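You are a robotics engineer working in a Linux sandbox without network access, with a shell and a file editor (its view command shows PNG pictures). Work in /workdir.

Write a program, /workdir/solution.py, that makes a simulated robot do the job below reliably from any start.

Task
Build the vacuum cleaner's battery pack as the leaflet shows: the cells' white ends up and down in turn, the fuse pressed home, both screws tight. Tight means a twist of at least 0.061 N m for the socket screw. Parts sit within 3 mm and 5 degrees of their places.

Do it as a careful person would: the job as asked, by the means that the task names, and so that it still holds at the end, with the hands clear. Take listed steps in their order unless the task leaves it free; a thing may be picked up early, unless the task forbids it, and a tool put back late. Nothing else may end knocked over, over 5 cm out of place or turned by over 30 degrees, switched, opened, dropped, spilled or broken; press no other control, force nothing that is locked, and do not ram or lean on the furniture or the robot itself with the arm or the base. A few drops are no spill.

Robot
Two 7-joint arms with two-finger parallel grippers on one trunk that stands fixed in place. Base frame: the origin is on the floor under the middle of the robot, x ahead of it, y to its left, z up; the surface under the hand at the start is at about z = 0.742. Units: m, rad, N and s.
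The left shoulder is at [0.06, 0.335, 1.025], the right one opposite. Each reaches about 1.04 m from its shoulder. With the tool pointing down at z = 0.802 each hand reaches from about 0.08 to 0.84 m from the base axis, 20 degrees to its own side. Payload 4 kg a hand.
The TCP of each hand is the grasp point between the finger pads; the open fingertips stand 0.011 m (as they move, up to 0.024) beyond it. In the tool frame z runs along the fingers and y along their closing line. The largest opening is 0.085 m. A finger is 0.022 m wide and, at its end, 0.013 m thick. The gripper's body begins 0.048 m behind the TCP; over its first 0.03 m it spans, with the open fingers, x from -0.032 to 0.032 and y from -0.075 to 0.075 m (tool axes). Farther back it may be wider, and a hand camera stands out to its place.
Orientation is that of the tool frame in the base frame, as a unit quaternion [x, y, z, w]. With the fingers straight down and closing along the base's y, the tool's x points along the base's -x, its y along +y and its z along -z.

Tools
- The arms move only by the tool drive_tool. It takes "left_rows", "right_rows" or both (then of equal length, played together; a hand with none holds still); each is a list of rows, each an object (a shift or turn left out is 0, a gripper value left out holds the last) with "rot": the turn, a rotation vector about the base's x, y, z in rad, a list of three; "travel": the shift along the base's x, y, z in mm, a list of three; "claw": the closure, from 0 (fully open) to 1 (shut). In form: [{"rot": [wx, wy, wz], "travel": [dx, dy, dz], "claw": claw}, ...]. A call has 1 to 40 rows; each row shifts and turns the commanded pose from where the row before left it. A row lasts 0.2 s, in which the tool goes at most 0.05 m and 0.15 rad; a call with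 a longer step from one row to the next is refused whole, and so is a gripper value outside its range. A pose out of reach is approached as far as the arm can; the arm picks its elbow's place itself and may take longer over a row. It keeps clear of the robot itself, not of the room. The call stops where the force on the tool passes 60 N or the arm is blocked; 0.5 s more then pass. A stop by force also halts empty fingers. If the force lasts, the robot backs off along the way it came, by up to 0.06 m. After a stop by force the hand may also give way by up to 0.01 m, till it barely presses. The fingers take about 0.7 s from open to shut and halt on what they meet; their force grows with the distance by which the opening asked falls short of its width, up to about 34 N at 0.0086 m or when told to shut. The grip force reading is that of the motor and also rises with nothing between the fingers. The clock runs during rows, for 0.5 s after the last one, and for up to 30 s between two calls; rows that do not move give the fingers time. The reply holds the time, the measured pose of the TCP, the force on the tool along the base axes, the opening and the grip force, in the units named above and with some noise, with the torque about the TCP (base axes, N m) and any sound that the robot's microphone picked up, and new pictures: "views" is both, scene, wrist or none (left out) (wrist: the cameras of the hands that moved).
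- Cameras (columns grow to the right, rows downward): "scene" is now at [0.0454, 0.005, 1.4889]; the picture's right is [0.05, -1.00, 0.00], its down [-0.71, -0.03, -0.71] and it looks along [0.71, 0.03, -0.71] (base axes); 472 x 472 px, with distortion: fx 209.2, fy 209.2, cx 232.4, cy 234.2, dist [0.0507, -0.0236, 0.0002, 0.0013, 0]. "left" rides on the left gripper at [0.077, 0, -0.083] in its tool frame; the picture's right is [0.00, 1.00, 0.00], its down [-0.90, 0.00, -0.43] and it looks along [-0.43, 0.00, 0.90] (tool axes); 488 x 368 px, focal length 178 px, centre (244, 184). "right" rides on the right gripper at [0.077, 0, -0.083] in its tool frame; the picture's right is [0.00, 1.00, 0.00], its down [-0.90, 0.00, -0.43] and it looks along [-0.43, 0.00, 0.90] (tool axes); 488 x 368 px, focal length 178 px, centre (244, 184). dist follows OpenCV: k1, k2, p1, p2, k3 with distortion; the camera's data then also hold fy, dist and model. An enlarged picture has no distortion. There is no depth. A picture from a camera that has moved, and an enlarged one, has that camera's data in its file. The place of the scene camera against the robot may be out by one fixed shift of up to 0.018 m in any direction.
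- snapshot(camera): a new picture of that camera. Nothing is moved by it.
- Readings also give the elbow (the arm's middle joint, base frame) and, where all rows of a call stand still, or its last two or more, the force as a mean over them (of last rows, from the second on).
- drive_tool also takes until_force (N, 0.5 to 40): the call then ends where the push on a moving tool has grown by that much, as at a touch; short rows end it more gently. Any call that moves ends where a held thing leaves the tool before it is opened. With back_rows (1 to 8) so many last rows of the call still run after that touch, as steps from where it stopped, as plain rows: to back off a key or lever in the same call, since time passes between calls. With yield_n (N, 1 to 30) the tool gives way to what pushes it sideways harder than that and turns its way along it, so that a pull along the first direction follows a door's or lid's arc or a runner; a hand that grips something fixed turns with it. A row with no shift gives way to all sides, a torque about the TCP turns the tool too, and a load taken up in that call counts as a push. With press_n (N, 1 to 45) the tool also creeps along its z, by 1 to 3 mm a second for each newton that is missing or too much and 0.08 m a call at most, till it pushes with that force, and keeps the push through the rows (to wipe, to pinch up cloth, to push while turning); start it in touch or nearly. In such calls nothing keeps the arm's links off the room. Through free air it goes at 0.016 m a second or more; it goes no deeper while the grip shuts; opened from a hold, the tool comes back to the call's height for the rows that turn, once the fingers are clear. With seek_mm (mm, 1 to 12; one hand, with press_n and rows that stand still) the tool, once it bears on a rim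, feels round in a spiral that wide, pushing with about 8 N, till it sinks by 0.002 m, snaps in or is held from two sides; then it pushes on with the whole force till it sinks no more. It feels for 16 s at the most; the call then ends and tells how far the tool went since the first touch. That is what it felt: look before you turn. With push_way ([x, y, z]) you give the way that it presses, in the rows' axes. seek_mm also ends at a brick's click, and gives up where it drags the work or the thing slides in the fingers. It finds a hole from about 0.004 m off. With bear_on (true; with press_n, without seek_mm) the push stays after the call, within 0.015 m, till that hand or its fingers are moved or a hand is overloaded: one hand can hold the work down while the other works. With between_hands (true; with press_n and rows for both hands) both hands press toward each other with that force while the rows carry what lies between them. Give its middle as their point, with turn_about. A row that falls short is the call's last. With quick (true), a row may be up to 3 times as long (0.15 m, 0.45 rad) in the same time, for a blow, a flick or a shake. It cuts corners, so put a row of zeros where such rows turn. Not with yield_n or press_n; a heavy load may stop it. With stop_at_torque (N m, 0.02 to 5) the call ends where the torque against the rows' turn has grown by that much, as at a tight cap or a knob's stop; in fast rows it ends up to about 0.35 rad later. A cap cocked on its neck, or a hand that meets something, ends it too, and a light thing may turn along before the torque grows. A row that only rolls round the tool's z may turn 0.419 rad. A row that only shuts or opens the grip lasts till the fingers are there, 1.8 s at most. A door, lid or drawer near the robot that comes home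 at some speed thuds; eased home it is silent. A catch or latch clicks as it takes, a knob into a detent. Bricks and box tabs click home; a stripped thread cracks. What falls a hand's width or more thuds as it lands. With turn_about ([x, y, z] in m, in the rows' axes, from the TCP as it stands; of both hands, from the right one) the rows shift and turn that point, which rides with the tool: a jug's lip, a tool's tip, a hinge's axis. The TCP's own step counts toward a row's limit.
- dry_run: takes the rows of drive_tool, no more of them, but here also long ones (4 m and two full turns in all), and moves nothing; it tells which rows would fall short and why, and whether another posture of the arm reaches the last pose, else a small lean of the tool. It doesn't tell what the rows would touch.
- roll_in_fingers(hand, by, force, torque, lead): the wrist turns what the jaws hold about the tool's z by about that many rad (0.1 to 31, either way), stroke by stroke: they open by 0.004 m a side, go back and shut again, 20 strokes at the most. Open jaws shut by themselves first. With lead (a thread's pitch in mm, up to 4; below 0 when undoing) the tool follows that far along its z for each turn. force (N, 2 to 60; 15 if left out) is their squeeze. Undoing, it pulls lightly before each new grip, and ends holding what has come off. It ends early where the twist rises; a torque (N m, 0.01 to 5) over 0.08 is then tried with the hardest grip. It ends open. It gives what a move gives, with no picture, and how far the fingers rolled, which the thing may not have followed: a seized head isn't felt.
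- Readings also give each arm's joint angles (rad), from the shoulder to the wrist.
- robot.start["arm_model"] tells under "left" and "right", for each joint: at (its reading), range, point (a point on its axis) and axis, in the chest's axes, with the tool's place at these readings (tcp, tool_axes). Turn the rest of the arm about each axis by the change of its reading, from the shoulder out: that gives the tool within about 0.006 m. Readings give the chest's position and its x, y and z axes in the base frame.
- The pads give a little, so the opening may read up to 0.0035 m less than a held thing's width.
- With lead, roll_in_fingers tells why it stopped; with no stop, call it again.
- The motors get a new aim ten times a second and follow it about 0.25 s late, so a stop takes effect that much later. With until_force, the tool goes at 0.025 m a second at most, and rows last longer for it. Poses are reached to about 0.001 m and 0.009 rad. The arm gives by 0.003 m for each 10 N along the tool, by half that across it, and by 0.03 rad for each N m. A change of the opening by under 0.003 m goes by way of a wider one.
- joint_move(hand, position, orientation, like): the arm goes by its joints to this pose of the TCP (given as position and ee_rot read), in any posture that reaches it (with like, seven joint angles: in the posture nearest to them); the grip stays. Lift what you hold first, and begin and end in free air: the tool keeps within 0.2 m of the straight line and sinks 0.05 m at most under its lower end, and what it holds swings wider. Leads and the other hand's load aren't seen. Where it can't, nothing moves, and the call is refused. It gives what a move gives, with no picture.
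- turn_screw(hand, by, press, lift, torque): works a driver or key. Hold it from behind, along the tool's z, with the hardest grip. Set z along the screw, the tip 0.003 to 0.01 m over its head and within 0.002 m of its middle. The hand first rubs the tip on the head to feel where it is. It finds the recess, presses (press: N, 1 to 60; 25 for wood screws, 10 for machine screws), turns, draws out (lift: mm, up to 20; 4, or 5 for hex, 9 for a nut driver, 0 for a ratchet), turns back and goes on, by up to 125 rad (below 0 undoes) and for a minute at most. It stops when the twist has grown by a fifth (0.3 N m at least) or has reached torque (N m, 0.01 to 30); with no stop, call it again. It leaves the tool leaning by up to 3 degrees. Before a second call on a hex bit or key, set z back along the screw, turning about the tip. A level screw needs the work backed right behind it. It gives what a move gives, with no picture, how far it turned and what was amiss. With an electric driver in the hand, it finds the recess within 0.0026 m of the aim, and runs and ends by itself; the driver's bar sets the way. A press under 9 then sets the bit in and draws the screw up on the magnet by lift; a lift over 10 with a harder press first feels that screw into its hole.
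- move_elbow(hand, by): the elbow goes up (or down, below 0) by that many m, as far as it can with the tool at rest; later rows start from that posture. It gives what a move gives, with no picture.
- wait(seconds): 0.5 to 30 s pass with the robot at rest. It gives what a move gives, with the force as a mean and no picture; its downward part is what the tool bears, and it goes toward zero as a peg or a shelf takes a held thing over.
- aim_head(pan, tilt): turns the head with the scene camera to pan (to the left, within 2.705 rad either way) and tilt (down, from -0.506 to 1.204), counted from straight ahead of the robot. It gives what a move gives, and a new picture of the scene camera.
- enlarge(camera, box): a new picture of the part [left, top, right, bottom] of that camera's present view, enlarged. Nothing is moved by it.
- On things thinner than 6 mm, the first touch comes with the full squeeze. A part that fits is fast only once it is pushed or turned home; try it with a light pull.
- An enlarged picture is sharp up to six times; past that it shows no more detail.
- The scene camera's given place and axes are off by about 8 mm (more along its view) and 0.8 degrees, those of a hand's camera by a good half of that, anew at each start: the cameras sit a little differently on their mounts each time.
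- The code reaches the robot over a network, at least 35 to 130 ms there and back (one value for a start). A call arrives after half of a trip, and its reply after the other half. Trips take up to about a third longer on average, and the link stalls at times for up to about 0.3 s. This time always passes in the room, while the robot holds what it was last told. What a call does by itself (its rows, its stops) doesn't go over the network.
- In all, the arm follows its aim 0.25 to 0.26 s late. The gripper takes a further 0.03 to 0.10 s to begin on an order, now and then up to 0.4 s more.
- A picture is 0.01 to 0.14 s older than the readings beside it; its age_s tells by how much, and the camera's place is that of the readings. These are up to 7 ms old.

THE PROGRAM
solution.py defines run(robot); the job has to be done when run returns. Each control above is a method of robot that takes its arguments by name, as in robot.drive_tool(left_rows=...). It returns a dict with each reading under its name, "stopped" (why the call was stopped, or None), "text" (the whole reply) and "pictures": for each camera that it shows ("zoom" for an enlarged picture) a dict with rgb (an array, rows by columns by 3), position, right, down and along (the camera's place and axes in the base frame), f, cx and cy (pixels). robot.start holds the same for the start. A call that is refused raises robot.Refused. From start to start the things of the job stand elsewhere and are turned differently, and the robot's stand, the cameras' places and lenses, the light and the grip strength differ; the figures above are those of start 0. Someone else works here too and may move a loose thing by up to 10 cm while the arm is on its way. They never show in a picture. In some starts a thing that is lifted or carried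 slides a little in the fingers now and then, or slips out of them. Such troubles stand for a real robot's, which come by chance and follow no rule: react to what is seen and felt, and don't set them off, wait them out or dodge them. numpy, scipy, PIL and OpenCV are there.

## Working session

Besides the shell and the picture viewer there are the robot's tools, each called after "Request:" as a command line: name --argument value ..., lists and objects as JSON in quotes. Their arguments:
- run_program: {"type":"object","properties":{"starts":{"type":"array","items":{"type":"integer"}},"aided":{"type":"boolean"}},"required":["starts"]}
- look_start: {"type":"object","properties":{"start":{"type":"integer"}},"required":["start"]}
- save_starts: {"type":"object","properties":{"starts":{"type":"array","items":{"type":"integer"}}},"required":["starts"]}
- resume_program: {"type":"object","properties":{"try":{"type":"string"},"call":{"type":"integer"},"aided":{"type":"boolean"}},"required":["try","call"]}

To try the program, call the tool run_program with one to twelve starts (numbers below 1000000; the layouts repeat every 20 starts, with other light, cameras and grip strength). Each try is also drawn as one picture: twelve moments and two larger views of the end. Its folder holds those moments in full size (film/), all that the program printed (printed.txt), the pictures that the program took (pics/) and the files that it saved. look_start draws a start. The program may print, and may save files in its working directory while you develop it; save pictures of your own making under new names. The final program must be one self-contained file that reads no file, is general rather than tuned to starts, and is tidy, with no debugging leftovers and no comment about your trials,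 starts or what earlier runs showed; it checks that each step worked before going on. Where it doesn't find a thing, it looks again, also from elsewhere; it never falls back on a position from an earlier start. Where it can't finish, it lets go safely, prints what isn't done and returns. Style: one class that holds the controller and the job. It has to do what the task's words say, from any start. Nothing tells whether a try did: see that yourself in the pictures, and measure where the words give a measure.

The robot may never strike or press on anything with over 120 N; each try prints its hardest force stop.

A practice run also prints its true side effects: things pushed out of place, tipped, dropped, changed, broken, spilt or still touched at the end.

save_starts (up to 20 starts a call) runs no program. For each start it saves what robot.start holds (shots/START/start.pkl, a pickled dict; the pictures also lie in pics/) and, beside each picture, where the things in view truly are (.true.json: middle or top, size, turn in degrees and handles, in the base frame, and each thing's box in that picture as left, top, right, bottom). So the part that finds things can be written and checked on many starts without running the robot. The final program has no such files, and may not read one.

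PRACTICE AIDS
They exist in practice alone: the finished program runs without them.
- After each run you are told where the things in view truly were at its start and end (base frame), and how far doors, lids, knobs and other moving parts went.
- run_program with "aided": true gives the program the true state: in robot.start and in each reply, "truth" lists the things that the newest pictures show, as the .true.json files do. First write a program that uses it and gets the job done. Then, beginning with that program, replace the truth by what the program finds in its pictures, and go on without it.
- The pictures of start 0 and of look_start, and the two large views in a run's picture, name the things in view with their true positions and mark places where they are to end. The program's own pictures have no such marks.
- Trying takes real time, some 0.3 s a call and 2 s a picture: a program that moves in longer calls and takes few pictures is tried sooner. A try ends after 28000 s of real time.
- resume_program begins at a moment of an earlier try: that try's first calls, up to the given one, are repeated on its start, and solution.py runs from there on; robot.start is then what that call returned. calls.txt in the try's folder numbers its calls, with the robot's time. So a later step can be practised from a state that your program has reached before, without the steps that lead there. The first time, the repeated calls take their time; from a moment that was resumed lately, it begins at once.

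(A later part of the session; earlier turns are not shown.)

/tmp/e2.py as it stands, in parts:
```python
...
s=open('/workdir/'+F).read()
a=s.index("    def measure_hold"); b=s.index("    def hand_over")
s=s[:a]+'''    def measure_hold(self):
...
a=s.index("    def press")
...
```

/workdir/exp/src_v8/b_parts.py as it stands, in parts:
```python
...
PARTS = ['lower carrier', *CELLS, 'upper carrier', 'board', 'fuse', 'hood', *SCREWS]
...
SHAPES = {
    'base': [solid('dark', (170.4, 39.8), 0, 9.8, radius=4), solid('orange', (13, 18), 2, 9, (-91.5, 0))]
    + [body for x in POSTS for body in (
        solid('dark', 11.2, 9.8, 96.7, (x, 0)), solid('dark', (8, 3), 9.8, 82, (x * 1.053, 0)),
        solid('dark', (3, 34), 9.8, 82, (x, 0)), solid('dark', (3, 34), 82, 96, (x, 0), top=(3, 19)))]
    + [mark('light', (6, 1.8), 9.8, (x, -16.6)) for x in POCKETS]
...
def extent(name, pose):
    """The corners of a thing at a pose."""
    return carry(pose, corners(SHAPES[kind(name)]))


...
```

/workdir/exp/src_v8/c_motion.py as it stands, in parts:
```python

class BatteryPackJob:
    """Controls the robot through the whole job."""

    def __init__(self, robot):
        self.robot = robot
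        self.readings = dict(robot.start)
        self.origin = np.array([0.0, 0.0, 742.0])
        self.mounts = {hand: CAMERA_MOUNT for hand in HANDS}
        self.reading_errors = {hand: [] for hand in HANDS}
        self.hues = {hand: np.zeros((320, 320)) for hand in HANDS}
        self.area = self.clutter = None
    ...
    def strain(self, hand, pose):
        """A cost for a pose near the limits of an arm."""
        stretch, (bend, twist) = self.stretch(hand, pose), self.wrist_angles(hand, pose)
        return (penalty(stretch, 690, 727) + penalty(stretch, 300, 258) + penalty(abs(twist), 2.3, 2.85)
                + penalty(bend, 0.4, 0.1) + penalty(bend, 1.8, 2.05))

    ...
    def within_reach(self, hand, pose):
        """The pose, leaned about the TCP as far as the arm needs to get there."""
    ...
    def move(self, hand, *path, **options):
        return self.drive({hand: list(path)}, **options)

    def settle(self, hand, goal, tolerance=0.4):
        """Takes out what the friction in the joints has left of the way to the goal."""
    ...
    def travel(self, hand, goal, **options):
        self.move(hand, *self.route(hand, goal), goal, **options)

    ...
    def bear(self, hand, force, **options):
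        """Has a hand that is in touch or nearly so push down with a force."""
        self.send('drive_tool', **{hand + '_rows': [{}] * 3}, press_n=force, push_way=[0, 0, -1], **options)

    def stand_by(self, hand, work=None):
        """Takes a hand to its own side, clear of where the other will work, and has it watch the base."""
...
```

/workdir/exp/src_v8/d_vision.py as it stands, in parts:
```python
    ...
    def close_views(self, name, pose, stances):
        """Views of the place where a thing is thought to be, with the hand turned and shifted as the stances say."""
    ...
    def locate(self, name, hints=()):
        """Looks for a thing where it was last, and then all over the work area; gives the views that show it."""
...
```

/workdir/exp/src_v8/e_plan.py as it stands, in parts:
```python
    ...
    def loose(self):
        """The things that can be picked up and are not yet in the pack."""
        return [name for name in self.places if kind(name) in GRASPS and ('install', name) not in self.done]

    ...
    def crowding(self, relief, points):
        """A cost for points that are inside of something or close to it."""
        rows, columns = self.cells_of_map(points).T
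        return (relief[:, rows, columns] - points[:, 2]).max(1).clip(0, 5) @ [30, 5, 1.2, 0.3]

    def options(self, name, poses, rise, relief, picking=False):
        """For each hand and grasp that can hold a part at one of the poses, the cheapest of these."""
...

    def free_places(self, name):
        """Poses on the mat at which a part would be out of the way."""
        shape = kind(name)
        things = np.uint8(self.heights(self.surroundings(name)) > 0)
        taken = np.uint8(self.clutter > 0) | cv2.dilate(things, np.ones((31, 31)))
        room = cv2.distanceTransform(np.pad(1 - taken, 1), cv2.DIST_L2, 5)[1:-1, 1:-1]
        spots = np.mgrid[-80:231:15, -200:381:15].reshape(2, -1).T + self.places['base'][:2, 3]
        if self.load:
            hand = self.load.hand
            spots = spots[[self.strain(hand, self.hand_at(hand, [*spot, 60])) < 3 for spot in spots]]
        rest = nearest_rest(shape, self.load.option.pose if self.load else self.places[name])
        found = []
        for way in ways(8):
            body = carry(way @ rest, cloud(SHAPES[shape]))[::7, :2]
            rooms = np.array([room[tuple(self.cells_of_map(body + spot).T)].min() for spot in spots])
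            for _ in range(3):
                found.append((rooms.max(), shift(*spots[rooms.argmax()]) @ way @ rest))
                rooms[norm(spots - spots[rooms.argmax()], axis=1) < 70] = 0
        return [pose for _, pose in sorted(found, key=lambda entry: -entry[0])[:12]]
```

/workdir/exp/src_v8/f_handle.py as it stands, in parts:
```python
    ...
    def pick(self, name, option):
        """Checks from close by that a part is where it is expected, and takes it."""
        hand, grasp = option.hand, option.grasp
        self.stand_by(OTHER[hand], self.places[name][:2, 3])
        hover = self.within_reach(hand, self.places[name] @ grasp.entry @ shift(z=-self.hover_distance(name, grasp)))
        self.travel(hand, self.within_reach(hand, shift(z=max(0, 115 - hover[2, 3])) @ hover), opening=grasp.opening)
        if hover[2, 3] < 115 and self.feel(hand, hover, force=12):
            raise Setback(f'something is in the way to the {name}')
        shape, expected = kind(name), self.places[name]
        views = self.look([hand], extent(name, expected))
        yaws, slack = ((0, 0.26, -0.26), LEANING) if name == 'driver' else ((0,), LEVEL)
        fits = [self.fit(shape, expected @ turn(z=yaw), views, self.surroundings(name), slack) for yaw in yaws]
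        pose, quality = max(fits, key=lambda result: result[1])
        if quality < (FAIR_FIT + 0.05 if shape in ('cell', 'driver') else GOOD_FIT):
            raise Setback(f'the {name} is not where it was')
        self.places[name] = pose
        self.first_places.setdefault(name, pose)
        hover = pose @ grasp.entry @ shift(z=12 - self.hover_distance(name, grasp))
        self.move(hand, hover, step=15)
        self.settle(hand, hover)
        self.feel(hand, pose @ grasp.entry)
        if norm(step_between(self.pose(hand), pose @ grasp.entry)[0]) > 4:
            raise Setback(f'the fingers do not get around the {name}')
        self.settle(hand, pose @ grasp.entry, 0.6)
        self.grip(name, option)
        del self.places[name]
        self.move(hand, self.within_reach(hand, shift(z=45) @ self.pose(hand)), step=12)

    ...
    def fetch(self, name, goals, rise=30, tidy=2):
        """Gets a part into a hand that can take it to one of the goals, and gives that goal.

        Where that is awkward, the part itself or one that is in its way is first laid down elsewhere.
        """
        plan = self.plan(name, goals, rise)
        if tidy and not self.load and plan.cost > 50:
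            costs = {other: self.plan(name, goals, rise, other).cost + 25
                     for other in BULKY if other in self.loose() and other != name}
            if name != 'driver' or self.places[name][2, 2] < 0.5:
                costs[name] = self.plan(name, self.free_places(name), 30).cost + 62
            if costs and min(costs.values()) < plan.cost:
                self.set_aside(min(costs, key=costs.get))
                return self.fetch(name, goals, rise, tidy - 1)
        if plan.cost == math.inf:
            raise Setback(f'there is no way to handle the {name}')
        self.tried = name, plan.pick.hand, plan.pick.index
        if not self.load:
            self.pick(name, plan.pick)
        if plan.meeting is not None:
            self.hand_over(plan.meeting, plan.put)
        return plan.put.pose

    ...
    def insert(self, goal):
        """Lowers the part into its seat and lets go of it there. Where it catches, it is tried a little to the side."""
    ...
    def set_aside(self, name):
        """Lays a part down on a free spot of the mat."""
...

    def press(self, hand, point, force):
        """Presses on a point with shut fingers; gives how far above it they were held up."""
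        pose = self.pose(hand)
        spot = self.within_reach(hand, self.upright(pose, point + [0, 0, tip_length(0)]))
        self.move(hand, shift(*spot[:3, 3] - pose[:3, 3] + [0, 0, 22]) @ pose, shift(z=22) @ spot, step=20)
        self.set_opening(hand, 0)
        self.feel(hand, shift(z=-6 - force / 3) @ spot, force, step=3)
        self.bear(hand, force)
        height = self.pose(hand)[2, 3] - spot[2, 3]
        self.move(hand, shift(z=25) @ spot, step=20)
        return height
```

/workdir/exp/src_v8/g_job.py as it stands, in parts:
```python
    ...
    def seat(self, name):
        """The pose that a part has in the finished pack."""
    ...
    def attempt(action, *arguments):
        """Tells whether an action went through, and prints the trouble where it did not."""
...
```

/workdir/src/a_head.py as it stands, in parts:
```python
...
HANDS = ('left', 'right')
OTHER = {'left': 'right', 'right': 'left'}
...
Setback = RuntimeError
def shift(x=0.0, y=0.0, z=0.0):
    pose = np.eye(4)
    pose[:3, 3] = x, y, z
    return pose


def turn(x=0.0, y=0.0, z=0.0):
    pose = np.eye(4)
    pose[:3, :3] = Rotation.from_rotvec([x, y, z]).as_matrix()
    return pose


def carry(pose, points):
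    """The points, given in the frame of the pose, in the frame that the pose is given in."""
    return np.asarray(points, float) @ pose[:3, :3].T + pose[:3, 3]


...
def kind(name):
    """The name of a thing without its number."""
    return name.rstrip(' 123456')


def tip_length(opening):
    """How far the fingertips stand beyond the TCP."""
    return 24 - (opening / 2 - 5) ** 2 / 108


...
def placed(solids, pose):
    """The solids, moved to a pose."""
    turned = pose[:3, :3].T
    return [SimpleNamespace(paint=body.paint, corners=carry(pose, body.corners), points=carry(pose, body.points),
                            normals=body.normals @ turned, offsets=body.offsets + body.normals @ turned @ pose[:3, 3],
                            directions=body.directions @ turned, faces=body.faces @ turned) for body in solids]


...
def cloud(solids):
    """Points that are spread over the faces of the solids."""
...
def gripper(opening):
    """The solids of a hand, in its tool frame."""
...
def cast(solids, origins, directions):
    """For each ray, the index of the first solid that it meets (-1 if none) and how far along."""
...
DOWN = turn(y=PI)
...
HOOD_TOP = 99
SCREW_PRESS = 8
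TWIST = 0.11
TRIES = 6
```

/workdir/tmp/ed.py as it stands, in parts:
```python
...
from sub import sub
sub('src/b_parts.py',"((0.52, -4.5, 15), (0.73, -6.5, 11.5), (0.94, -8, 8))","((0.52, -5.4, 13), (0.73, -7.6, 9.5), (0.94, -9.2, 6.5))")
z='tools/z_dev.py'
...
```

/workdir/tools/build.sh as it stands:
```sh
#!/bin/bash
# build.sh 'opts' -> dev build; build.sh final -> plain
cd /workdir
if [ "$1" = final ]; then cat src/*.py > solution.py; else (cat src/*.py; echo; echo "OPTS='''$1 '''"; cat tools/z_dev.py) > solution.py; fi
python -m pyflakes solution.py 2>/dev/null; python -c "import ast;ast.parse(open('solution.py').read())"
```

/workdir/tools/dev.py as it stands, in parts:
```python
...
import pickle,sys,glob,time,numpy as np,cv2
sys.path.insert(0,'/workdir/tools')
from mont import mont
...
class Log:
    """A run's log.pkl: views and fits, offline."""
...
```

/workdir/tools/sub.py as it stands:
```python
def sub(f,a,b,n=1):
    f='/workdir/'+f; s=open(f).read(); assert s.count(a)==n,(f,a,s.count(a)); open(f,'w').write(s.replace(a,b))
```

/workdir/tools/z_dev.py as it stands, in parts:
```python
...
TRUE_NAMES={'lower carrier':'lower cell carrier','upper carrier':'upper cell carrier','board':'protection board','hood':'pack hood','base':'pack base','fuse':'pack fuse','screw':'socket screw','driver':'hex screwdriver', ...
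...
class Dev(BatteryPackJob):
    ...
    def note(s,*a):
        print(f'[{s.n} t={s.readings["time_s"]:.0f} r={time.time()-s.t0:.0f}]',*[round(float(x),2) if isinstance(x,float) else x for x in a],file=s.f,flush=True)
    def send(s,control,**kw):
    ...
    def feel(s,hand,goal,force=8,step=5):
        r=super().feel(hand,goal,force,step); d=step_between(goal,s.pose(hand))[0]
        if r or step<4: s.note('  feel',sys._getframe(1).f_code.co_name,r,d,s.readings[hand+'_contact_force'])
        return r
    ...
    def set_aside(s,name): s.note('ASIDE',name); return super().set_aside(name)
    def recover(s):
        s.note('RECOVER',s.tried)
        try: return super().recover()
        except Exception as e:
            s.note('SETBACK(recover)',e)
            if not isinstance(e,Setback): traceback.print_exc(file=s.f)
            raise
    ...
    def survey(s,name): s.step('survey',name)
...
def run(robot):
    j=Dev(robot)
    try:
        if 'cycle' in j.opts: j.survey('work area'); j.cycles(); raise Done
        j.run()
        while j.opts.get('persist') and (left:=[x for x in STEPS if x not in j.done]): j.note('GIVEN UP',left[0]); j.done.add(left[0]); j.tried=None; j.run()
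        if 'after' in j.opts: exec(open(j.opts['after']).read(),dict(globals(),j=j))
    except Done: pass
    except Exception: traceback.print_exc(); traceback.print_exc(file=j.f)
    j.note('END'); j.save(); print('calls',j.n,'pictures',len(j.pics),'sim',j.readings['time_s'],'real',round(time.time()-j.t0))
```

View /workdir/tmp/a.png

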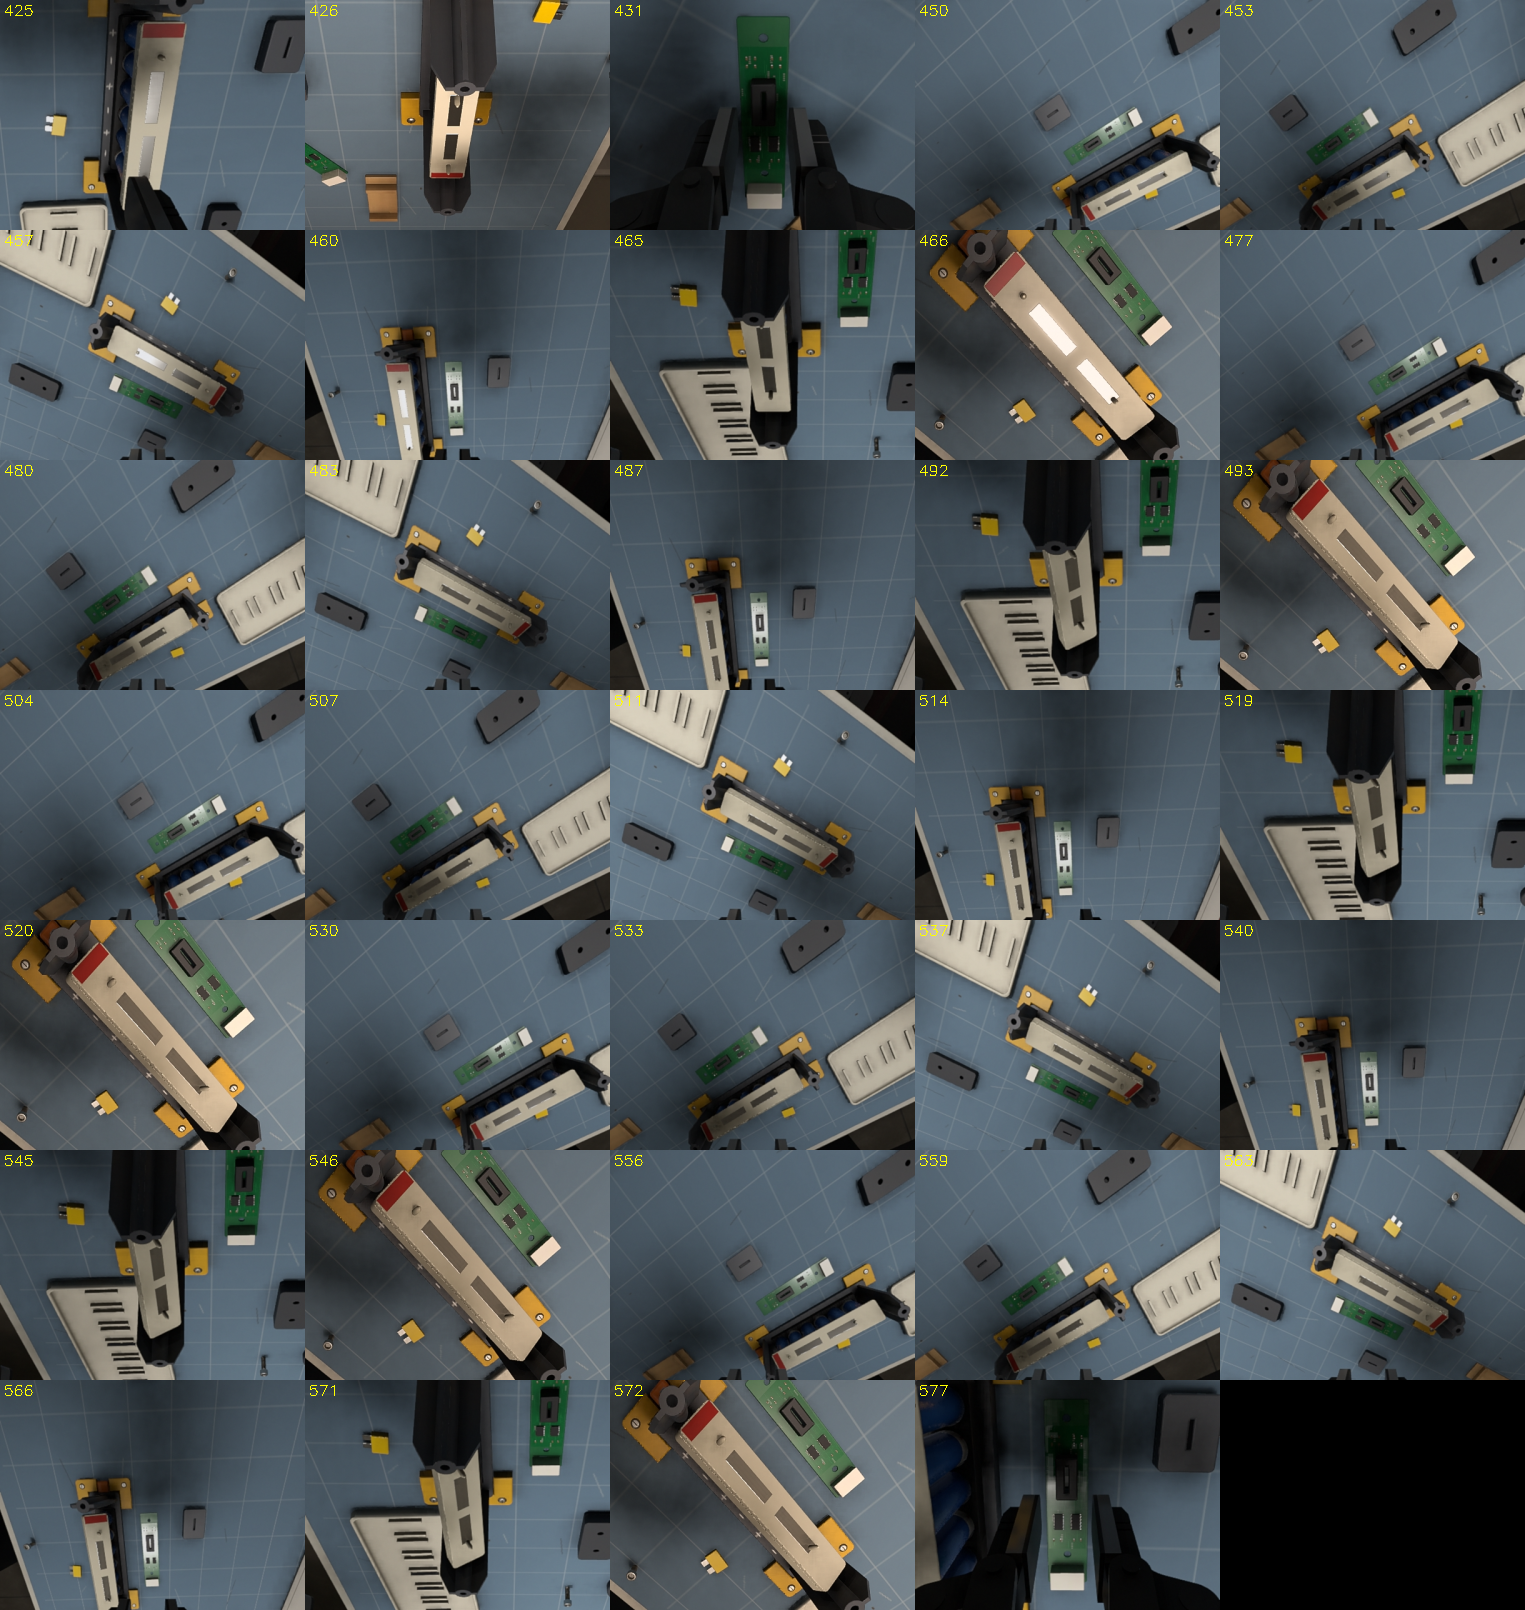

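```bash
cd /workdir; for f in runs/03[3-6]_*/log.txt; do grep -H "  plan " $f | awk '{for(i=1;i<=NF;i++) if ($i ~ /^[0-9]+\.[0-9]+$|^inf$/) {if ($i>50 || $i=="inf") print; break}}' ; done | sed 's/runs.//; s/.log.txt//' | cut -c1-150 | head -50
python - <<'EOF'
import cv2,glob,numpy as np,json
ims=[]
for run,lo,hi in (('037_start217',20,36),('037_start208',70,92)):
    fs=sorted(glob.glob(f'/workdir/runs/{run}/pics/*_zoom.png'),key=lambda f:int(f.split('/')[-1].split('_')[0]))
    for f in fs[lo-2:hi-2]:
        im=cv2.resize(cv2.imread(f),(244,184),interpolation=cv2.INTER_AREA); cv2.putText(im,run[-3:]+':'+f.split('/')[-1][:3],(3,15),0,.5,(0,255,255),1); ims.append(im)
while len(ims)%6: ims.append(ims[0]*0)
cv2.imwrite('/workdir/tmp/a.png',np.vstack([np.hstack(ims[k:k+6]) for k in range(0,len(ims),6)]))
EOF
```

```text
034_start102:[452 t=760 r=1360]   plan fuse 219.64 left 0 right 53 ()
034_start153:[45 t=170 r=622]   plan lower carrier 195.17 left 31 left 31 ()
034_start153:[45 t=170 r=623]   plan lower carrier 195.17 left 31 left 31 ('hood',)
034_start153:[45 t=170 r=625]   plan lower carrier 195.17 left 31 left 31 ('upper carrier',)
034_start153:[45 t=170 r=629]   plan lower carrier 193.64 left 35 left 35 ()
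034_start153:[385 t=681 r=1197]   plan upper carrier 57.63 left 89 left 89 ()
034_start153:[385 t=681 r=1198]   plan upper carrier 57.63 left 89 left 89 ('board',)
034_start153:[385 t=681 r=1200]   plan upper carrier 53.1 left 89 left 89 ()
034_start164:[444 t=801 r=1427]   plan fuse 411.33 right 1 left 53 ()
034_start164:[444 t=801 r=1429]   plan fuse 411.33 right 1 left 53 ('hood',)
034_start164:[444 t=801 r=1431]   plan fuse 376.5 left 13 left 13 ()
034_start60:[449 t=789 r=1398]   plan fuse inf ()
034_start60:[449 t=789 r=1400]   plan fuse inf ('hood',)
035_start109:[46 t=158 r=379]   plan lower carrier 183.18 left 1 left 1 ()
035_start109:[46 t=158 r=380]   plan lower carrier 183.18 left 1 left 1 ('board',)
035_start109:[46 t=158 r=380]   plan lower carrier 183.18 left 1 left 1 ('upper carrier',)
035_start109:[436 t=750 r=900]   plan fuse 201.37 right 20 right 20 ()
035_start109:[436 t=750 r=900]   plan fuse 199.87 right 20 right 20 ('hood',)
035_start110:[668 t=1089 r=1255]   plan driver 216.2 left 16 right 14 ()
036_start107:[437 t=733 r=1155]   plan fuse 220.8 left 1 right 53 ()
036_start115:[45 t=156 r=466]   plan lower carrier 183.21 left 1 left 1 ()
036_start115:[45 t=156 r=467]   plan lower carrier 183.21 left 1 left 1 ('hood',)
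036_start115:[45 t=156 r=469]   plan lower carrier 183.21 left 1 left 1 ('upper carrier',)
036_start115:[45 t=156 r=473]   plan lower carrier 183.09 left 1 left 1 ()
036_start115:[464 t=756 r=1159]   plan fuse 219.15 right 0 left 52 ()
036_start115:[464 t=756 r=1160]   plan fuse 219.15 right 0 left 52 ('hood',)
```

View /workdir/tmp/a.png

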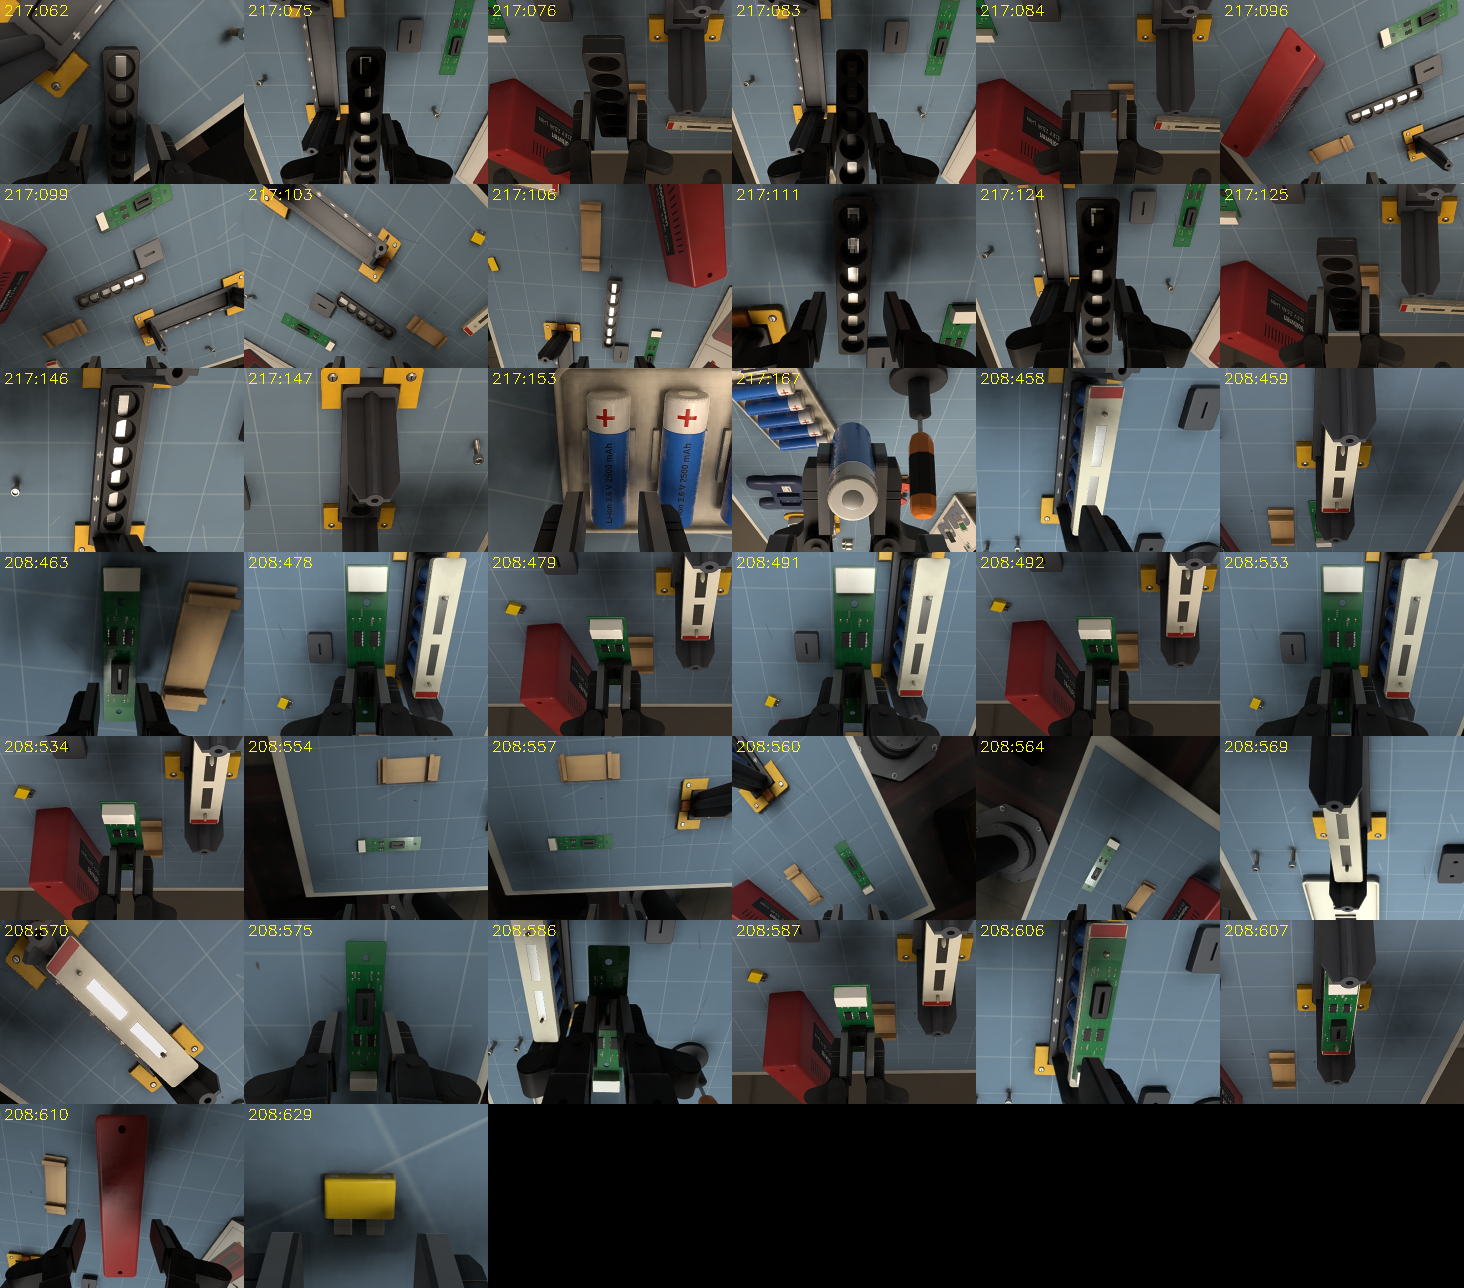

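```bash
cd /workdir; grep -A7 "plan fuse 411.33 right 1 left 53 ()" runs/034_start164/log.txt | cut -c1-200; echo; grep -A7 "plan fuse 201.37" runs/035_start109/log.txt | cut -c1-200; echo; grep -A7 "plan driver 216" runs/035_start110/log.txt | cut -c1-200; echo; grep -B3 "plan fuse 411.33 right 1 left 53 ()" runs/034_start164/log.txt | cut -c1-200; cat tools/sub.py; cat tools/mock.py | head -30
```

```text
[444 t=801 r=1427]   plan fuse 411.33 right 1 left 53 ()
[444 t=801 r=1429]   plan fuse 411.33 right 1 left 53 ('hood',)
[444 t=801 r=1431]   plan fuse 376.5 left 13 left 13 ()
[447 t=816 r=1444]   feel pick True [ 0.9  1.3 47.5] [-1.2, 0.7, 3.1]
[447 t=816 r=1444] SETBACK something is in the way to the fuse
[447 t=816 r=1444] RECOVER ('fuse', 'right', 1)
[458 t=836 r=1471]   find fuse [0.82, 0.72, 0.52, 0.48] [300.2 133.7   2.5] err [-0.6 -0.3  0.5] foot 0.1 tilt 90.0/90
[464 t=853 r=1486]   fit 124 recognise fuse q=0.88 d [ 0.5 -0.2  0. ] [-0.  -0.   1.2] err [-0.2 -0.4  0.5] foot 0.1 tilt 90.0/90

[436 t=750 r=900]   plan fuse 201.37 right 20 right 20 ()
[436 t=750 r=900]   plan fuse 199.87 right 20 right 20 ('hood',)
[436 t=750 r=901]   plan fuse 16.91 left 20 left 20 ()
[436 t=750 r=901] ASIDE fuse
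[436 t=750 r=902]   plan fuse 16.91 left 20 left 20 ()
[441 t=762 r=910]   fit 103 pick fuse q=0.97 d [ 0.2 -0.2  0. ] [ 0.   0.  -0.5] err [-0.1  0.   0.5] foot 0.1 tilt 90.0/90
[450 t=770 r=917]   grip fuse left 20 19.0 [-1.0, -0.3, 1.6]
[453 t=779 r=927]   feel set_aside True [ 0.5  0.3 12.4] [0.2, 1.3, 0.4]

[668 t=1089 r=1255]   plan driver 216.2 left 16 right 14 ()
[668 t=1089 r=1255]   plan driver 37.47 left 42 left 42 ()
[668 t=1089 r=1255] ASIDE driver
[668 t=1089 r=1256]   plan driver 37.47 left 42 left 42 ()
[673 t=1106 r=1265]   fit 140 pick driver q=0.92 d [ 0.3 -0.   0.3] [-0.5  0.1 -0.1] err [-0.1  0.1 -0.2] foot 5.2 tilt 90.0/90
[677 t=1111 r=1268]   grip driver left 42 23.3 [0.0, -0.1, 0.5]
[679 t=1118 r=1272]   EXC drive_tool drive the driver has slipped out of the left hand
[679 t=1118 r=1272] SETBACK the driver has slipped out of the left hand

[438 t=774 r=1402]   fallen 122 fuse q=0.78 [380.4 133.    6.7] [ 0.5  9.8 -2.1] err [79.7  0.2  2.8] foot 0.1 tilt 101.9/90 17s
[444 t=801 r=1425]   fit 123 check_pack board q=0.74 d [ 0.2 -0.2 -0.7] [-0.  -0.1 -0.3] err [-0.6 -0.4  0.1] foot 0.1 tilt 0.2/0
[444 t=801 r=1425] STEP install fuse
[444 t=801 r=1427]   plan fuse 411.33 right 1 left 53 ()
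def sub(f,a,b,n=1):
    f='/workdir/'+f; s=open(f).read(); assert s.count(a)==n,(f,a,s.count(a)); open(f,'w').write(s.replace(a,b))
"""Kinematic stand-in for the robot: catches Python errors before a real try."""
import sys,pickle,numpy as np,os,copy
from scipy.spatial.transform import Rotation as Rot
class Mock:
    class Refused(Exception): pass
    def __init__(s,n):
        s.start=pickle.load(open(f'/workdir/shots/{n}/start.pkl','rb')); s.start['truth']=__import__('json').load(open(f'/workdir/shots/{n}/pics/000_scene.true.json'))['things']; s.s={k:v for k,v in s.start.items() if k not in('pictures','arm_model')}
    def drive_tool(s,**kw):
        for h in('left','right'):
            rows=kw.get(h+'_rows')
            if rows is None: continue
            assert 1<=len(rows)<=40
            for r in rows:
                assert np.linalg.norm(r.get('travel',[0]*3))<=50.01 and np.linalg.norm(r.get('rot',[0]*3))<=(.45 if kw.get("quick") else .15)
                s.s[h+'_position']=list(np.array(s.s[h+'_position'])+np.array(r.get('travel',[0]*3))/1000)
                s.s[h+'_ee_rot']=list((Rot.from_rotvec(r.get('rot',[0]*3))*Rot.from_quat(s.s[h+'_ee_rot'])).as_quat())
                s.s[h+'_joint angles']=list(s.s[h+'_joint angles'][:6])+[s.s[h+'_joint angles'][6]-(1 if h=='left' else -1)*r.get('rot',[0]*3)[2]]
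                if 'claw' in r: s.s[h+'_width']=.0852*(1-r['claw'])
        return dict(s.s,pictures={})
    def __getattr__(s,name):
        if name in('snapshot','enlarge'): return lambda **k: dict(stopped=None,text='',pictures={'zoom':s.start['pictures'][k['camera']]})
        return lambda **k: dict(s.s,pictures={})
if __name__=='__main__':
    os.chdir('/workdir/tmp'); g={}; exec(compile(open('/workdir/solution.py').read(),'solution.py','exec'),g); g['run'](Mock(int(sys.argv[1]))); print('mock ok')
```

```bash
cd /workdir; python - <<'EOF'
import sys; sys.path.insert(0,'tools')
from sub import sub
sub('src/b_parts.py','''

class BatteryPackJob:''','''
# To slide a part: the shifts to choose from, and the tool's poses with the shut fingertips on the origin.
SHIFTS = [length * way[:3, 0] for way in ways(16) for length in (30, 55, 80)]
TOUCHES = [way @ DOWN @ turn(y=tilt) @ shift(offset, 0, -tip_length(0))
           for way in ways(8) for tilt in (0, -0.17, 0.17, -0.35, 0.35) for offset in (0, -7, 7)]
SHUT_HAND = cloud(gripper(0))


class BatteryPackJob:''')
sub('src/e_plan.py','''    def free_places(self, name):''','''    def plan_slide(self, name):
        """The cheapest way to slide a part along the mat, under shut fingertips, to where it is easy to take."""
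        pose, relief = self.places[name], self.relief(name)
        solids = placed(SHAPES[kind(name)], pose)
        body = cloud(solids)
        spots = (body.min(0) + body.max(0)) / 2 + np.mgrid[-12:13:2, -12:13:2, 200:201].reshape(3, -1).T
        spots[:, 2] -= cast(solids, spots, np.tile([0, 0, -1], (len(spots), 1)))[1]
        top = shift(*spots[spots[:, 2] > spots[:, 2].max() - 1].mean(0))

        def swept(points, way, shares):
            return np.mean([self.crowding(relief, points + share * way) for share in shares])

        best = SimpleNamespace(cost=math.inf)
        ends = []
        for index, way in enumerate(SHIFTS if body[:, 2].min() < 12 else []):
            picks = self.options(name, [shift(*way) @ pose], 30, relief, picking=True)
            ends.append((min([math.inf] + [pick.cost for pick in picks]) + swept(body, way, np.linspace(0.1, 1, 10))
                         + norm(way) / 20 + 8 * self.failures[name, 'slide', index], index))
        for (cost, index), touch, hand in itertools.product(sorted(ends)[:3], TOUCHES, HANDS):
            tool, way = top @ touch, SHIFTS[index]
            cost += max(self.strain(hand, tool), self.strain(hand, shift(*way) @ tool)) + 30 * (1 + tool[2, 2])
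            if cost < best.cost:
                cost += swept(carry(tool, SHUT_HAND), way, (0, 0, 0.5, 1))
                if cost < best.cost:
                    best = SimpleNamespace(cost=cost, hand=hand, index=index, tool=tool)
        return best

    def free_places(self, name):''')
sub('src/f_handle.py','''    def press(self, hand, point, force):''','''    def slide(self, name):
        """Bears on a part with shut fingertips, slides it clear of what hems it in, and looks where it is then."""
        plan = self.plan_slide(name)
        hand, way = plan.hand, shift(*SHIFTS[plan.index])
        self.tried = name, 'slide', plan.index
        self.stand_by(OTHER[hand], plan.tool[:2, 3])
        self.travel(hand, self.within_reach(hand, shift(z=115) @ plan.tool), opening=0)
        if self.feel(hand, shift(z=10) @ plan.tool):
            raise Setback(f'something is in the way to the {name}')
        self.settle(hand, shift(z=10) @ plan.tool, 0.7)
        self.feel(hand, shift(z=-3) @ plan.tool, SLIDING_PRESS, step=3)
        self.bear(hand, SLIDING_PRESS)
        self.move(hand, way @ self.pose(hand), step=4, press_n=SLIDING_PRESS, push_way=[0, 0, -1])
        self.move(hand, self.within_reach(hand, shift(z=50) @ self.pose(hand)), step=15)
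        self.places[name] = way @ self.places[name]
        self.failures[self.tried] += 1
        self.locate(name)

    def press(self, hand, point, force):''')
sub('src/a_head.py','SCREW_PRESS = 8\n','SCREW_PRESS = 8\nSLIDING_PRESS = 4\n')
sub('src/f_handle.py','''        Where that is awkward, the part itself or one that is in its way is first laid down elsewhere.
        """
        plan = self.plan(name, goals, rise)
        if tidy and not self.load and plan.cost > 50:
            costs = {other: self.plan(name, goals, rise, other).cost + 25
                     for other in BULKY if other in self.loose() and other != name}
            if name != 'driver' or self.places[name][2, 2] < 0.5:
                costs[name] = self.plan(name, self.free_places(name), 30).cost + 62
            if costs and min(costs.values()) < plan.cost:
                self.set_aside(min(costs, key=costs.get))
                return self.fetch(name, goals, rise, tidy - 1)
''','''        Where that is awkward, the part is first slid clear, or it or one that is in its way is laid down elsewhere.
        """
        plan = self.plan(name, goals, rise)
        if tidy and not self.load and plan.cost > 50:
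            costs = {(self.set_aside, other): self.plan(name, goals, rise, other).cost + 25
                     for other in BULKY if other in self.loose() and other != name}
            if name != 'driver' or self.places[name][2, 2] < 0.5:
                costs[self.set_aside, name] = self.plan(name, self.free_places(name), 30).cost + 62
                if min(plan.cost, *costs.values()) > 90:
                    costs[self.slide, name] = self.plan_slide(name).cost / 2 + 80
            if costs and min(costs.values()) < plan.cost:
                remedy, thing = min(costs, key=costs.get)
                remedy(thing)
                return self.fetch(name, goals, rise, tidy - 1)
''')
sub('src/f_handle.py','''        self.move(hand, hover, step=15)
        self.settle(hand, hover)
''','''        if self.feel(hand, hover, force=12):
            raise Setback(f'something is in the way to the {name}')
        self.settle(hand, hover)
''')
sub('tools/z_dev.py','''    def recover(s):''','''    def plan_slide(s,name):
        t=time.time(); p=super().plan_slide(name)
        s.note('  plan_slide',name,p.cost,*([p.hand,SHIFTS[p.index],p.tool[:3,3],p.tool[:3,0]*10,p.tool[:3,2]*10] if p.cost<1e9 else []),f'{time.time()-t:.0f}s'); return p
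    def slide(s,name):
        a=s.places[name]; s.note('SLIDE',name,a[:3,3]-s.places['base'][:3,3],a[:3,0]*10,a[2,:3]*10); super().slide(name); b=s.places[name]
        s.note('  slid',name,extent(name,b).mean(0)-extent(name,a).mean(0),b[:3,0]*10,b[2,:3]*10)
    def recover(s):''')
sub('tools/z_dev.py','''        if 'cycle' in j.opts:''','''        if 'script' in j.opts: j.survey('work area'); exec(open(j.opts['script']).read(),dict(globals(),j=j)); raise Done
        if 'cycle' in j.opts:''')
EOF
cat > exp/slide1.py <<'EOF'
import itertools
for name in ('upper carrier','board','fuse','screw 1'):
    if name=='board' and j.places[name][2,2]<0.99 and j.places[name][2,2]>-0.9: continue
    j.attempt(j.slide,name)
EOF
cat > tmp/y4.py <<'EOF'
import sys; sys.path.insert(0,'/workdir/tools')
from dev import *
G=Log(sys.argv[1]); j=G.j
f=[f for f in G.fits if f['who']=='pick' and f['shape']=='board'][-1]
j.places=dict(f['places']); j.readings=G.pics[0]['readings']; j.done={('install',n) for n in PARTS[:PARTS.index('board')]}
B=j.places['base'][:3,3]
for dx,dy,yaw in ((37,0,90),(33,0,90),(45,30,80),(60,0,90),(75,0,90),(-40,0,90),(55,0,60),(80,0,0)):
    j.places['board']=shift(*B+[dx,dy,0])@turn(z=np.radians(yaw))
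    t=time.time(); p=j.plan('board',[j.seat('board')],30); t1=time.time(); q=j.plan_slide('board')
    print(dx,dy,yaw,'plan',round(p.cost),'slide',round(q.cost),q.hand,SHIFTS[q.index],q.tool[:3,3]-B,q.tool[:3,0],q.tool[:3,2],f'{t1-t:.1f} {time.time()-t1:.1f}s')
EOF
cd tmp; timeout 300 python y4.py 036_start103
```

```text
Traceback (most recent call last):
  File "<stdin>", line 3, in <module>
  File "/workdir/tools/sub.py", line 2, in sub
    f='/workdir/'+f; s=open(f).read(); assert s.count(a)==n,(f,a,s.count(a)); open(f,'w').write(s.replace(a,b))
                                              ^^^^^^^^^^^^^
AssertionError: ('/workdir/src/b_parts.py', '\n\nclass BatteryPackJob:', 0)
Traceback (most recent call last):
  File "/workdir/tmp/y4.py", line 9, in <module>
    t=time.time(); p=j.plan('board',[j.seat('board')],30); t1=time.time(); q=j.plan_slide('board')
                                                                             ^^^^^^^^^^^^
AttributeError: 'BatteryPackJob' object has no attribute 'plan_slide'
```

```bash
cd /workdir; cat >> src/b_parts.py <<'EOF'

# To slide a part: the shifts to choose from, and the tool's poses with the shut fingertips on the origin.
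SHIFTS = [length * way[:3, 0] for way in ways(16) for length in (30, 55, 80)]
TOUCHES = [way @ DOWN @ turn(y=tilt) @ shift(offset, 0, -tip_length(0))
           for way in ways(8) for tilt in (0, -0.17, 0.17, -0.35, 0.35) for offset in (0, -7, 7)]
SHUT_HAND = cloud(gripper(0))
EOF
python - <<'EOF'
import sys; sys.path.insert(0,'tools')
from sub import sub
sub('src/e_plan.py','''    def free_places(self, name):''','''    def plan_slide(self, name):
        """The cheapest way to slide a part along the mat, under shut fingertips, to where it is easy to take."""
        pose, relief = self.places[name], self.relief(name)
        solids = placed(SHAPES[kind(name)], pose)
        body = cloud(solids)
        spots = (body.min(0) + body.max(0)) / 2 + np.mgrid[-12:13:2, -12:13:2, 200:201].reshape(3, -1).T
        spots[:, 2] -= cast(solids, spots, np.tile([0, 0, -1], (len(spots), 1)))[1]
        top = shift(*spots[spots[:, 2] > spots[:, 2].max() - 1].mean(0))

        def swept(points, way, shares):
            return np.mean([self.crowding(relief, points + share * way) for share in shares])

        best = SimpleNamespace(cost=math.inf)
        ends = []
        for index, way in enumerate(SHIFTS if body[:, 2].min() < 12 else []):
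            picks = self.options(name, [shift(*way) @ pose], 30, relief, picking=True)
            ends.append((min([math.inf] + [pick.cost for pick in picks]) + swept(body, way, np.linspace(0.1, 1, 10))
                         + norm(way) / 20 + 8 * self.failures[name, 'slide', index], index))
        for (cost, index), touch, hand in itertools.product(sorted(ends)[:3], TOUCHES, HANDS):
            tool, way = top @ touch, SHIFTS[index]
            cost += max(self.strain(hand, tool), self.strain(hand, shift(*way) @ tool)) + 30 * (1 + tool[2, 2])
            if cost < best.cost:
                cost += swept(carry(tool, SHUT_HAND), way, (0, 0, 0.5, 1))
                if cost < best.cost:
                    best = SimpleNamespace(cost=cost, hand=hand, index=index, tool=tool)
        return best

    def free_places(self, name):''')
sub('src/f_handle.py','''    def press(self, hand, point, force):''','''    def slide(self, name):
        """Bears on a part with shut fingertips, slides it clear of what hems it in, and looks where it is then."""
        plan = self.plan_slide(name)
        hand, way = plan.hand, shift(*SHIFTS[plan.index])
        self.tried = name, 'slide', plan.index
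        self.stand_by(OTHER[hand], plan.tool[:2, 3])
        self.travel(hand, self.within_reach(hand, shift(z=115) @ plan.tool), opening=0)
        if self.feel(hand, shift(z=10) @ plan.tool):
            raise Setback(f'something is in the way to the {name}')
        self.settle(hand, shift(z=10) @ plan.tool, 0.7)
        self.feel(hand, shift(z=-3) @ plan.tool, SLIDING_PRESS, step=3)
        self.bear(hand, SLIDING_PRESS)
        self.move(hand, way @ self.pose(hand), step=4, press_n=SLIDING_PRESS, push_way=[0, 0, -1])
        self.move(hand, self.within_reach(hand, shift(z=50) @ self.pose(hand)), step=15)
        self.places[name] = way @ self.places[name]
        self.failures[self.tried] += 1
        self.locate(name)

    def press(self, hand, point, force):''')
sub('src/a_head.py','SCREW_PRESS = 8\n','SCREW_PRESS = 8\nSLIDING_PRESS = 4\n')
sub('src/f_handle.py','''        Where that is awkward, the part itself or one that is in its way is first laid down elsewhere.
        """
        plan = self.plan(name, goals, rise)
        if tidy and not self.load and plan.cost > 50:
            costs = {other: self.plan(name, goals, rise, other).cost + 25
                     for other in BULKY if other in self.loose() and other != name}
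            if name != 'driver' or self.places[name][2, 2] < 0.5:
                costs[name] = self.plan(name, self.free_places(name), 30).cost + 62
            if costs and min(costs.values()) < plan.cost:
                self.set_aside(min(costs, key=costs.get))
                return self.fetch(name, goals, rise, tidy - 1)
''','''        Where that is awkward, the part is first slid clear, or it or one that is in its way is laid down elsewhere.
        """
        plan = self.plan(name, goals, rise)
        if tidy and not self.load and plan.cost > 50:
            costs = {(self.set_aside, other): self.plan(name, goals, rise, other).cost + 25
                     for other in BULKY if other in self.loose() and other != name}
            if name != 'driver' or self.places[name][2, 2] < 0.5:
                costs[self.set_aside, name] = self.plan(name, self.free_places(name), 30).cost + 62
                if min(plan.cost, *costs.values()) > 90:
                    costs[self.slide, name] = self.plan_slide(name).cost / 2 + 80
            if costs and min(costs.values()) < plan.cost:
                remedy, thing = min(costs, key=costs.get)
                remedy(thing)
                return self.fetch(name, goals, rise, tidy - 1)
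''')
sub('src/f_handle.py','''        self.move(hand, hover, step=15)
        self.settle(hand, hover)
''','''        if self.feel(hand, hover, force=12):
            raise Setback(f'something is in the way to the {name}')
        self.settle(hand, hover)
''')
sub('tools/z_dev.py','''    def recover(s):''','''    def plan_slide(s,name):
        t=time.time(); p=super().plan_slide(name)
        s.note('  plan_slide',name,p.cost,*([p.hand,SHIFTS[p.index],p.tool[:3,3],p.tool[:3,0]*10,p.tool[:3,2]*10] if p.cost<1e9 else []),f'{time.time()-t:.0f}s'); return p
    def slide(s,name):
        a=s.places[name]; s.note('SLIDE',name,a[:3,3]-s.places['base'][:3,3],a[:3,0]*10,a[2,:3]*10); super().slide(name); b=s.places[name]
        s.note('  slid',name,extent(name,b).mean(0)-extent(name,a).mean(0),b[:3,0]*10,b[2,:3]*10)
    def recover(s):''')
sub('tools/z_dev.py','''        if 'cycle' in j.opts:''','''        if 'script' in j.opts: j.survey('work area'); exec(open(j.opts['script']).read(),dict(globals(),j=j)); raise Done
        if 'cycle' in j.opts:''')
EOF
cd tmp; timeout 300 python y4.py 036_start103
```

```text
37 0 90 plan 186 slide 15 left [ 27.72 -11.48   0.  ] [47.92 -8.   30.84] [ 0.99 -0.   -0.17] [-0.17  0.   -0.99] 0.1 1.6s
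33 0 90 plan 189 slide 12 left [30.  0.  0.] [43.92 -8.   30.84] [ 0.99 -0.   -0.17] [-0.17  0.   -0.99] 0.1 1.5s
45 30 80 plan 186 slide 7 left [30.61 73.91  0.  ] [47.58 22.69 32.03] [ 0.99 -0.   -0.17] [-0.17  0.   -0.99] 0.1 1.5s
60 0 90 plan 48 slide 4 left [ 21.21 -21.21   0.  ] [53.   -8.   32.37] [ 1. -0. -0.] [-0.  0. -1.] 0.1 1.5s
75 0 90 plan 186 slide 8 left [ -0. -80.   0.] [68.   -8.   32.37] [ 1. -0. -0.] [-0.  0. -1.] 0.1 1.5s
-40 0 90 plan 186 slide 4 right [-55.   0.   0.] [-47.    -8.    32.37] [-1.  0. -0.] [ 0.  0. -1.] 0.1 1.6s
55 0 60 plan 202 slide 27 left [30.61 73.91  0.  ] [50.06 -7.28 32.37] [ 1. -0. -0.] [-0.  0. -1.] 0.1 1.4s
80 0 0 plan 185 slide 64 left [ 30.61 -73.91   0.  ] [72.   -0.   32.37] [ 1. -0. -0.] [-0.  0. -1.] 0.1 1.4s
```

```bash
cd /workdir; cat > exp/slide1.py <<'EOF'
G=j.plan_slide.__func__.__globals__
ALLT=list(G['TOUCHES']); G['SHIFTS'][:]=[s for s in G['SHIFTS'] if 40<norm(s)<60]
def quick(name,hints=()):
    p=j.places[name]; v=j.close_views(name,p,[(0,0,0)]); 
    T=[x for x in j.truth if x['name']==TRUE_NAMES[kind(name)]]
    j.note('  truth',[(x['centre'],x.get('yaw'),x.get('tilt')) for x in T])
    return v
full=j.locate
k=int(j.places['base'][0,3]>470)
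for name,lo,hi,loc in (('upper carrier',.1,.2,quick),('lower carrier',.3,.4,quick),('board',.1,.2,quick),('fuse',.1,.2,quick),('screw 1',0,.05,full),('screw 1',.1,.2,full),('screw 1',0,.05,quick)):
    if k and 'screw' not in name: lo,hi=(0,.05) if lo>.25 else (.3,.4)
    G['TOUCHES'][:]=[t for t in ALLT if lo<=math.acos(min(1,-t[2,2]))<=hi]
    j.locate=loc; j.note('before',name,extent(name,j.places[name]).mean(0),(extent(name,j.places[name]).min(0)+extent(name,j.places[name]).max(0))/2)
    j.attempt(j.slide,name)
EOF
tools/build.sh "script='/workdir/exp/slide1.py'"
```

```text
(no output)
```

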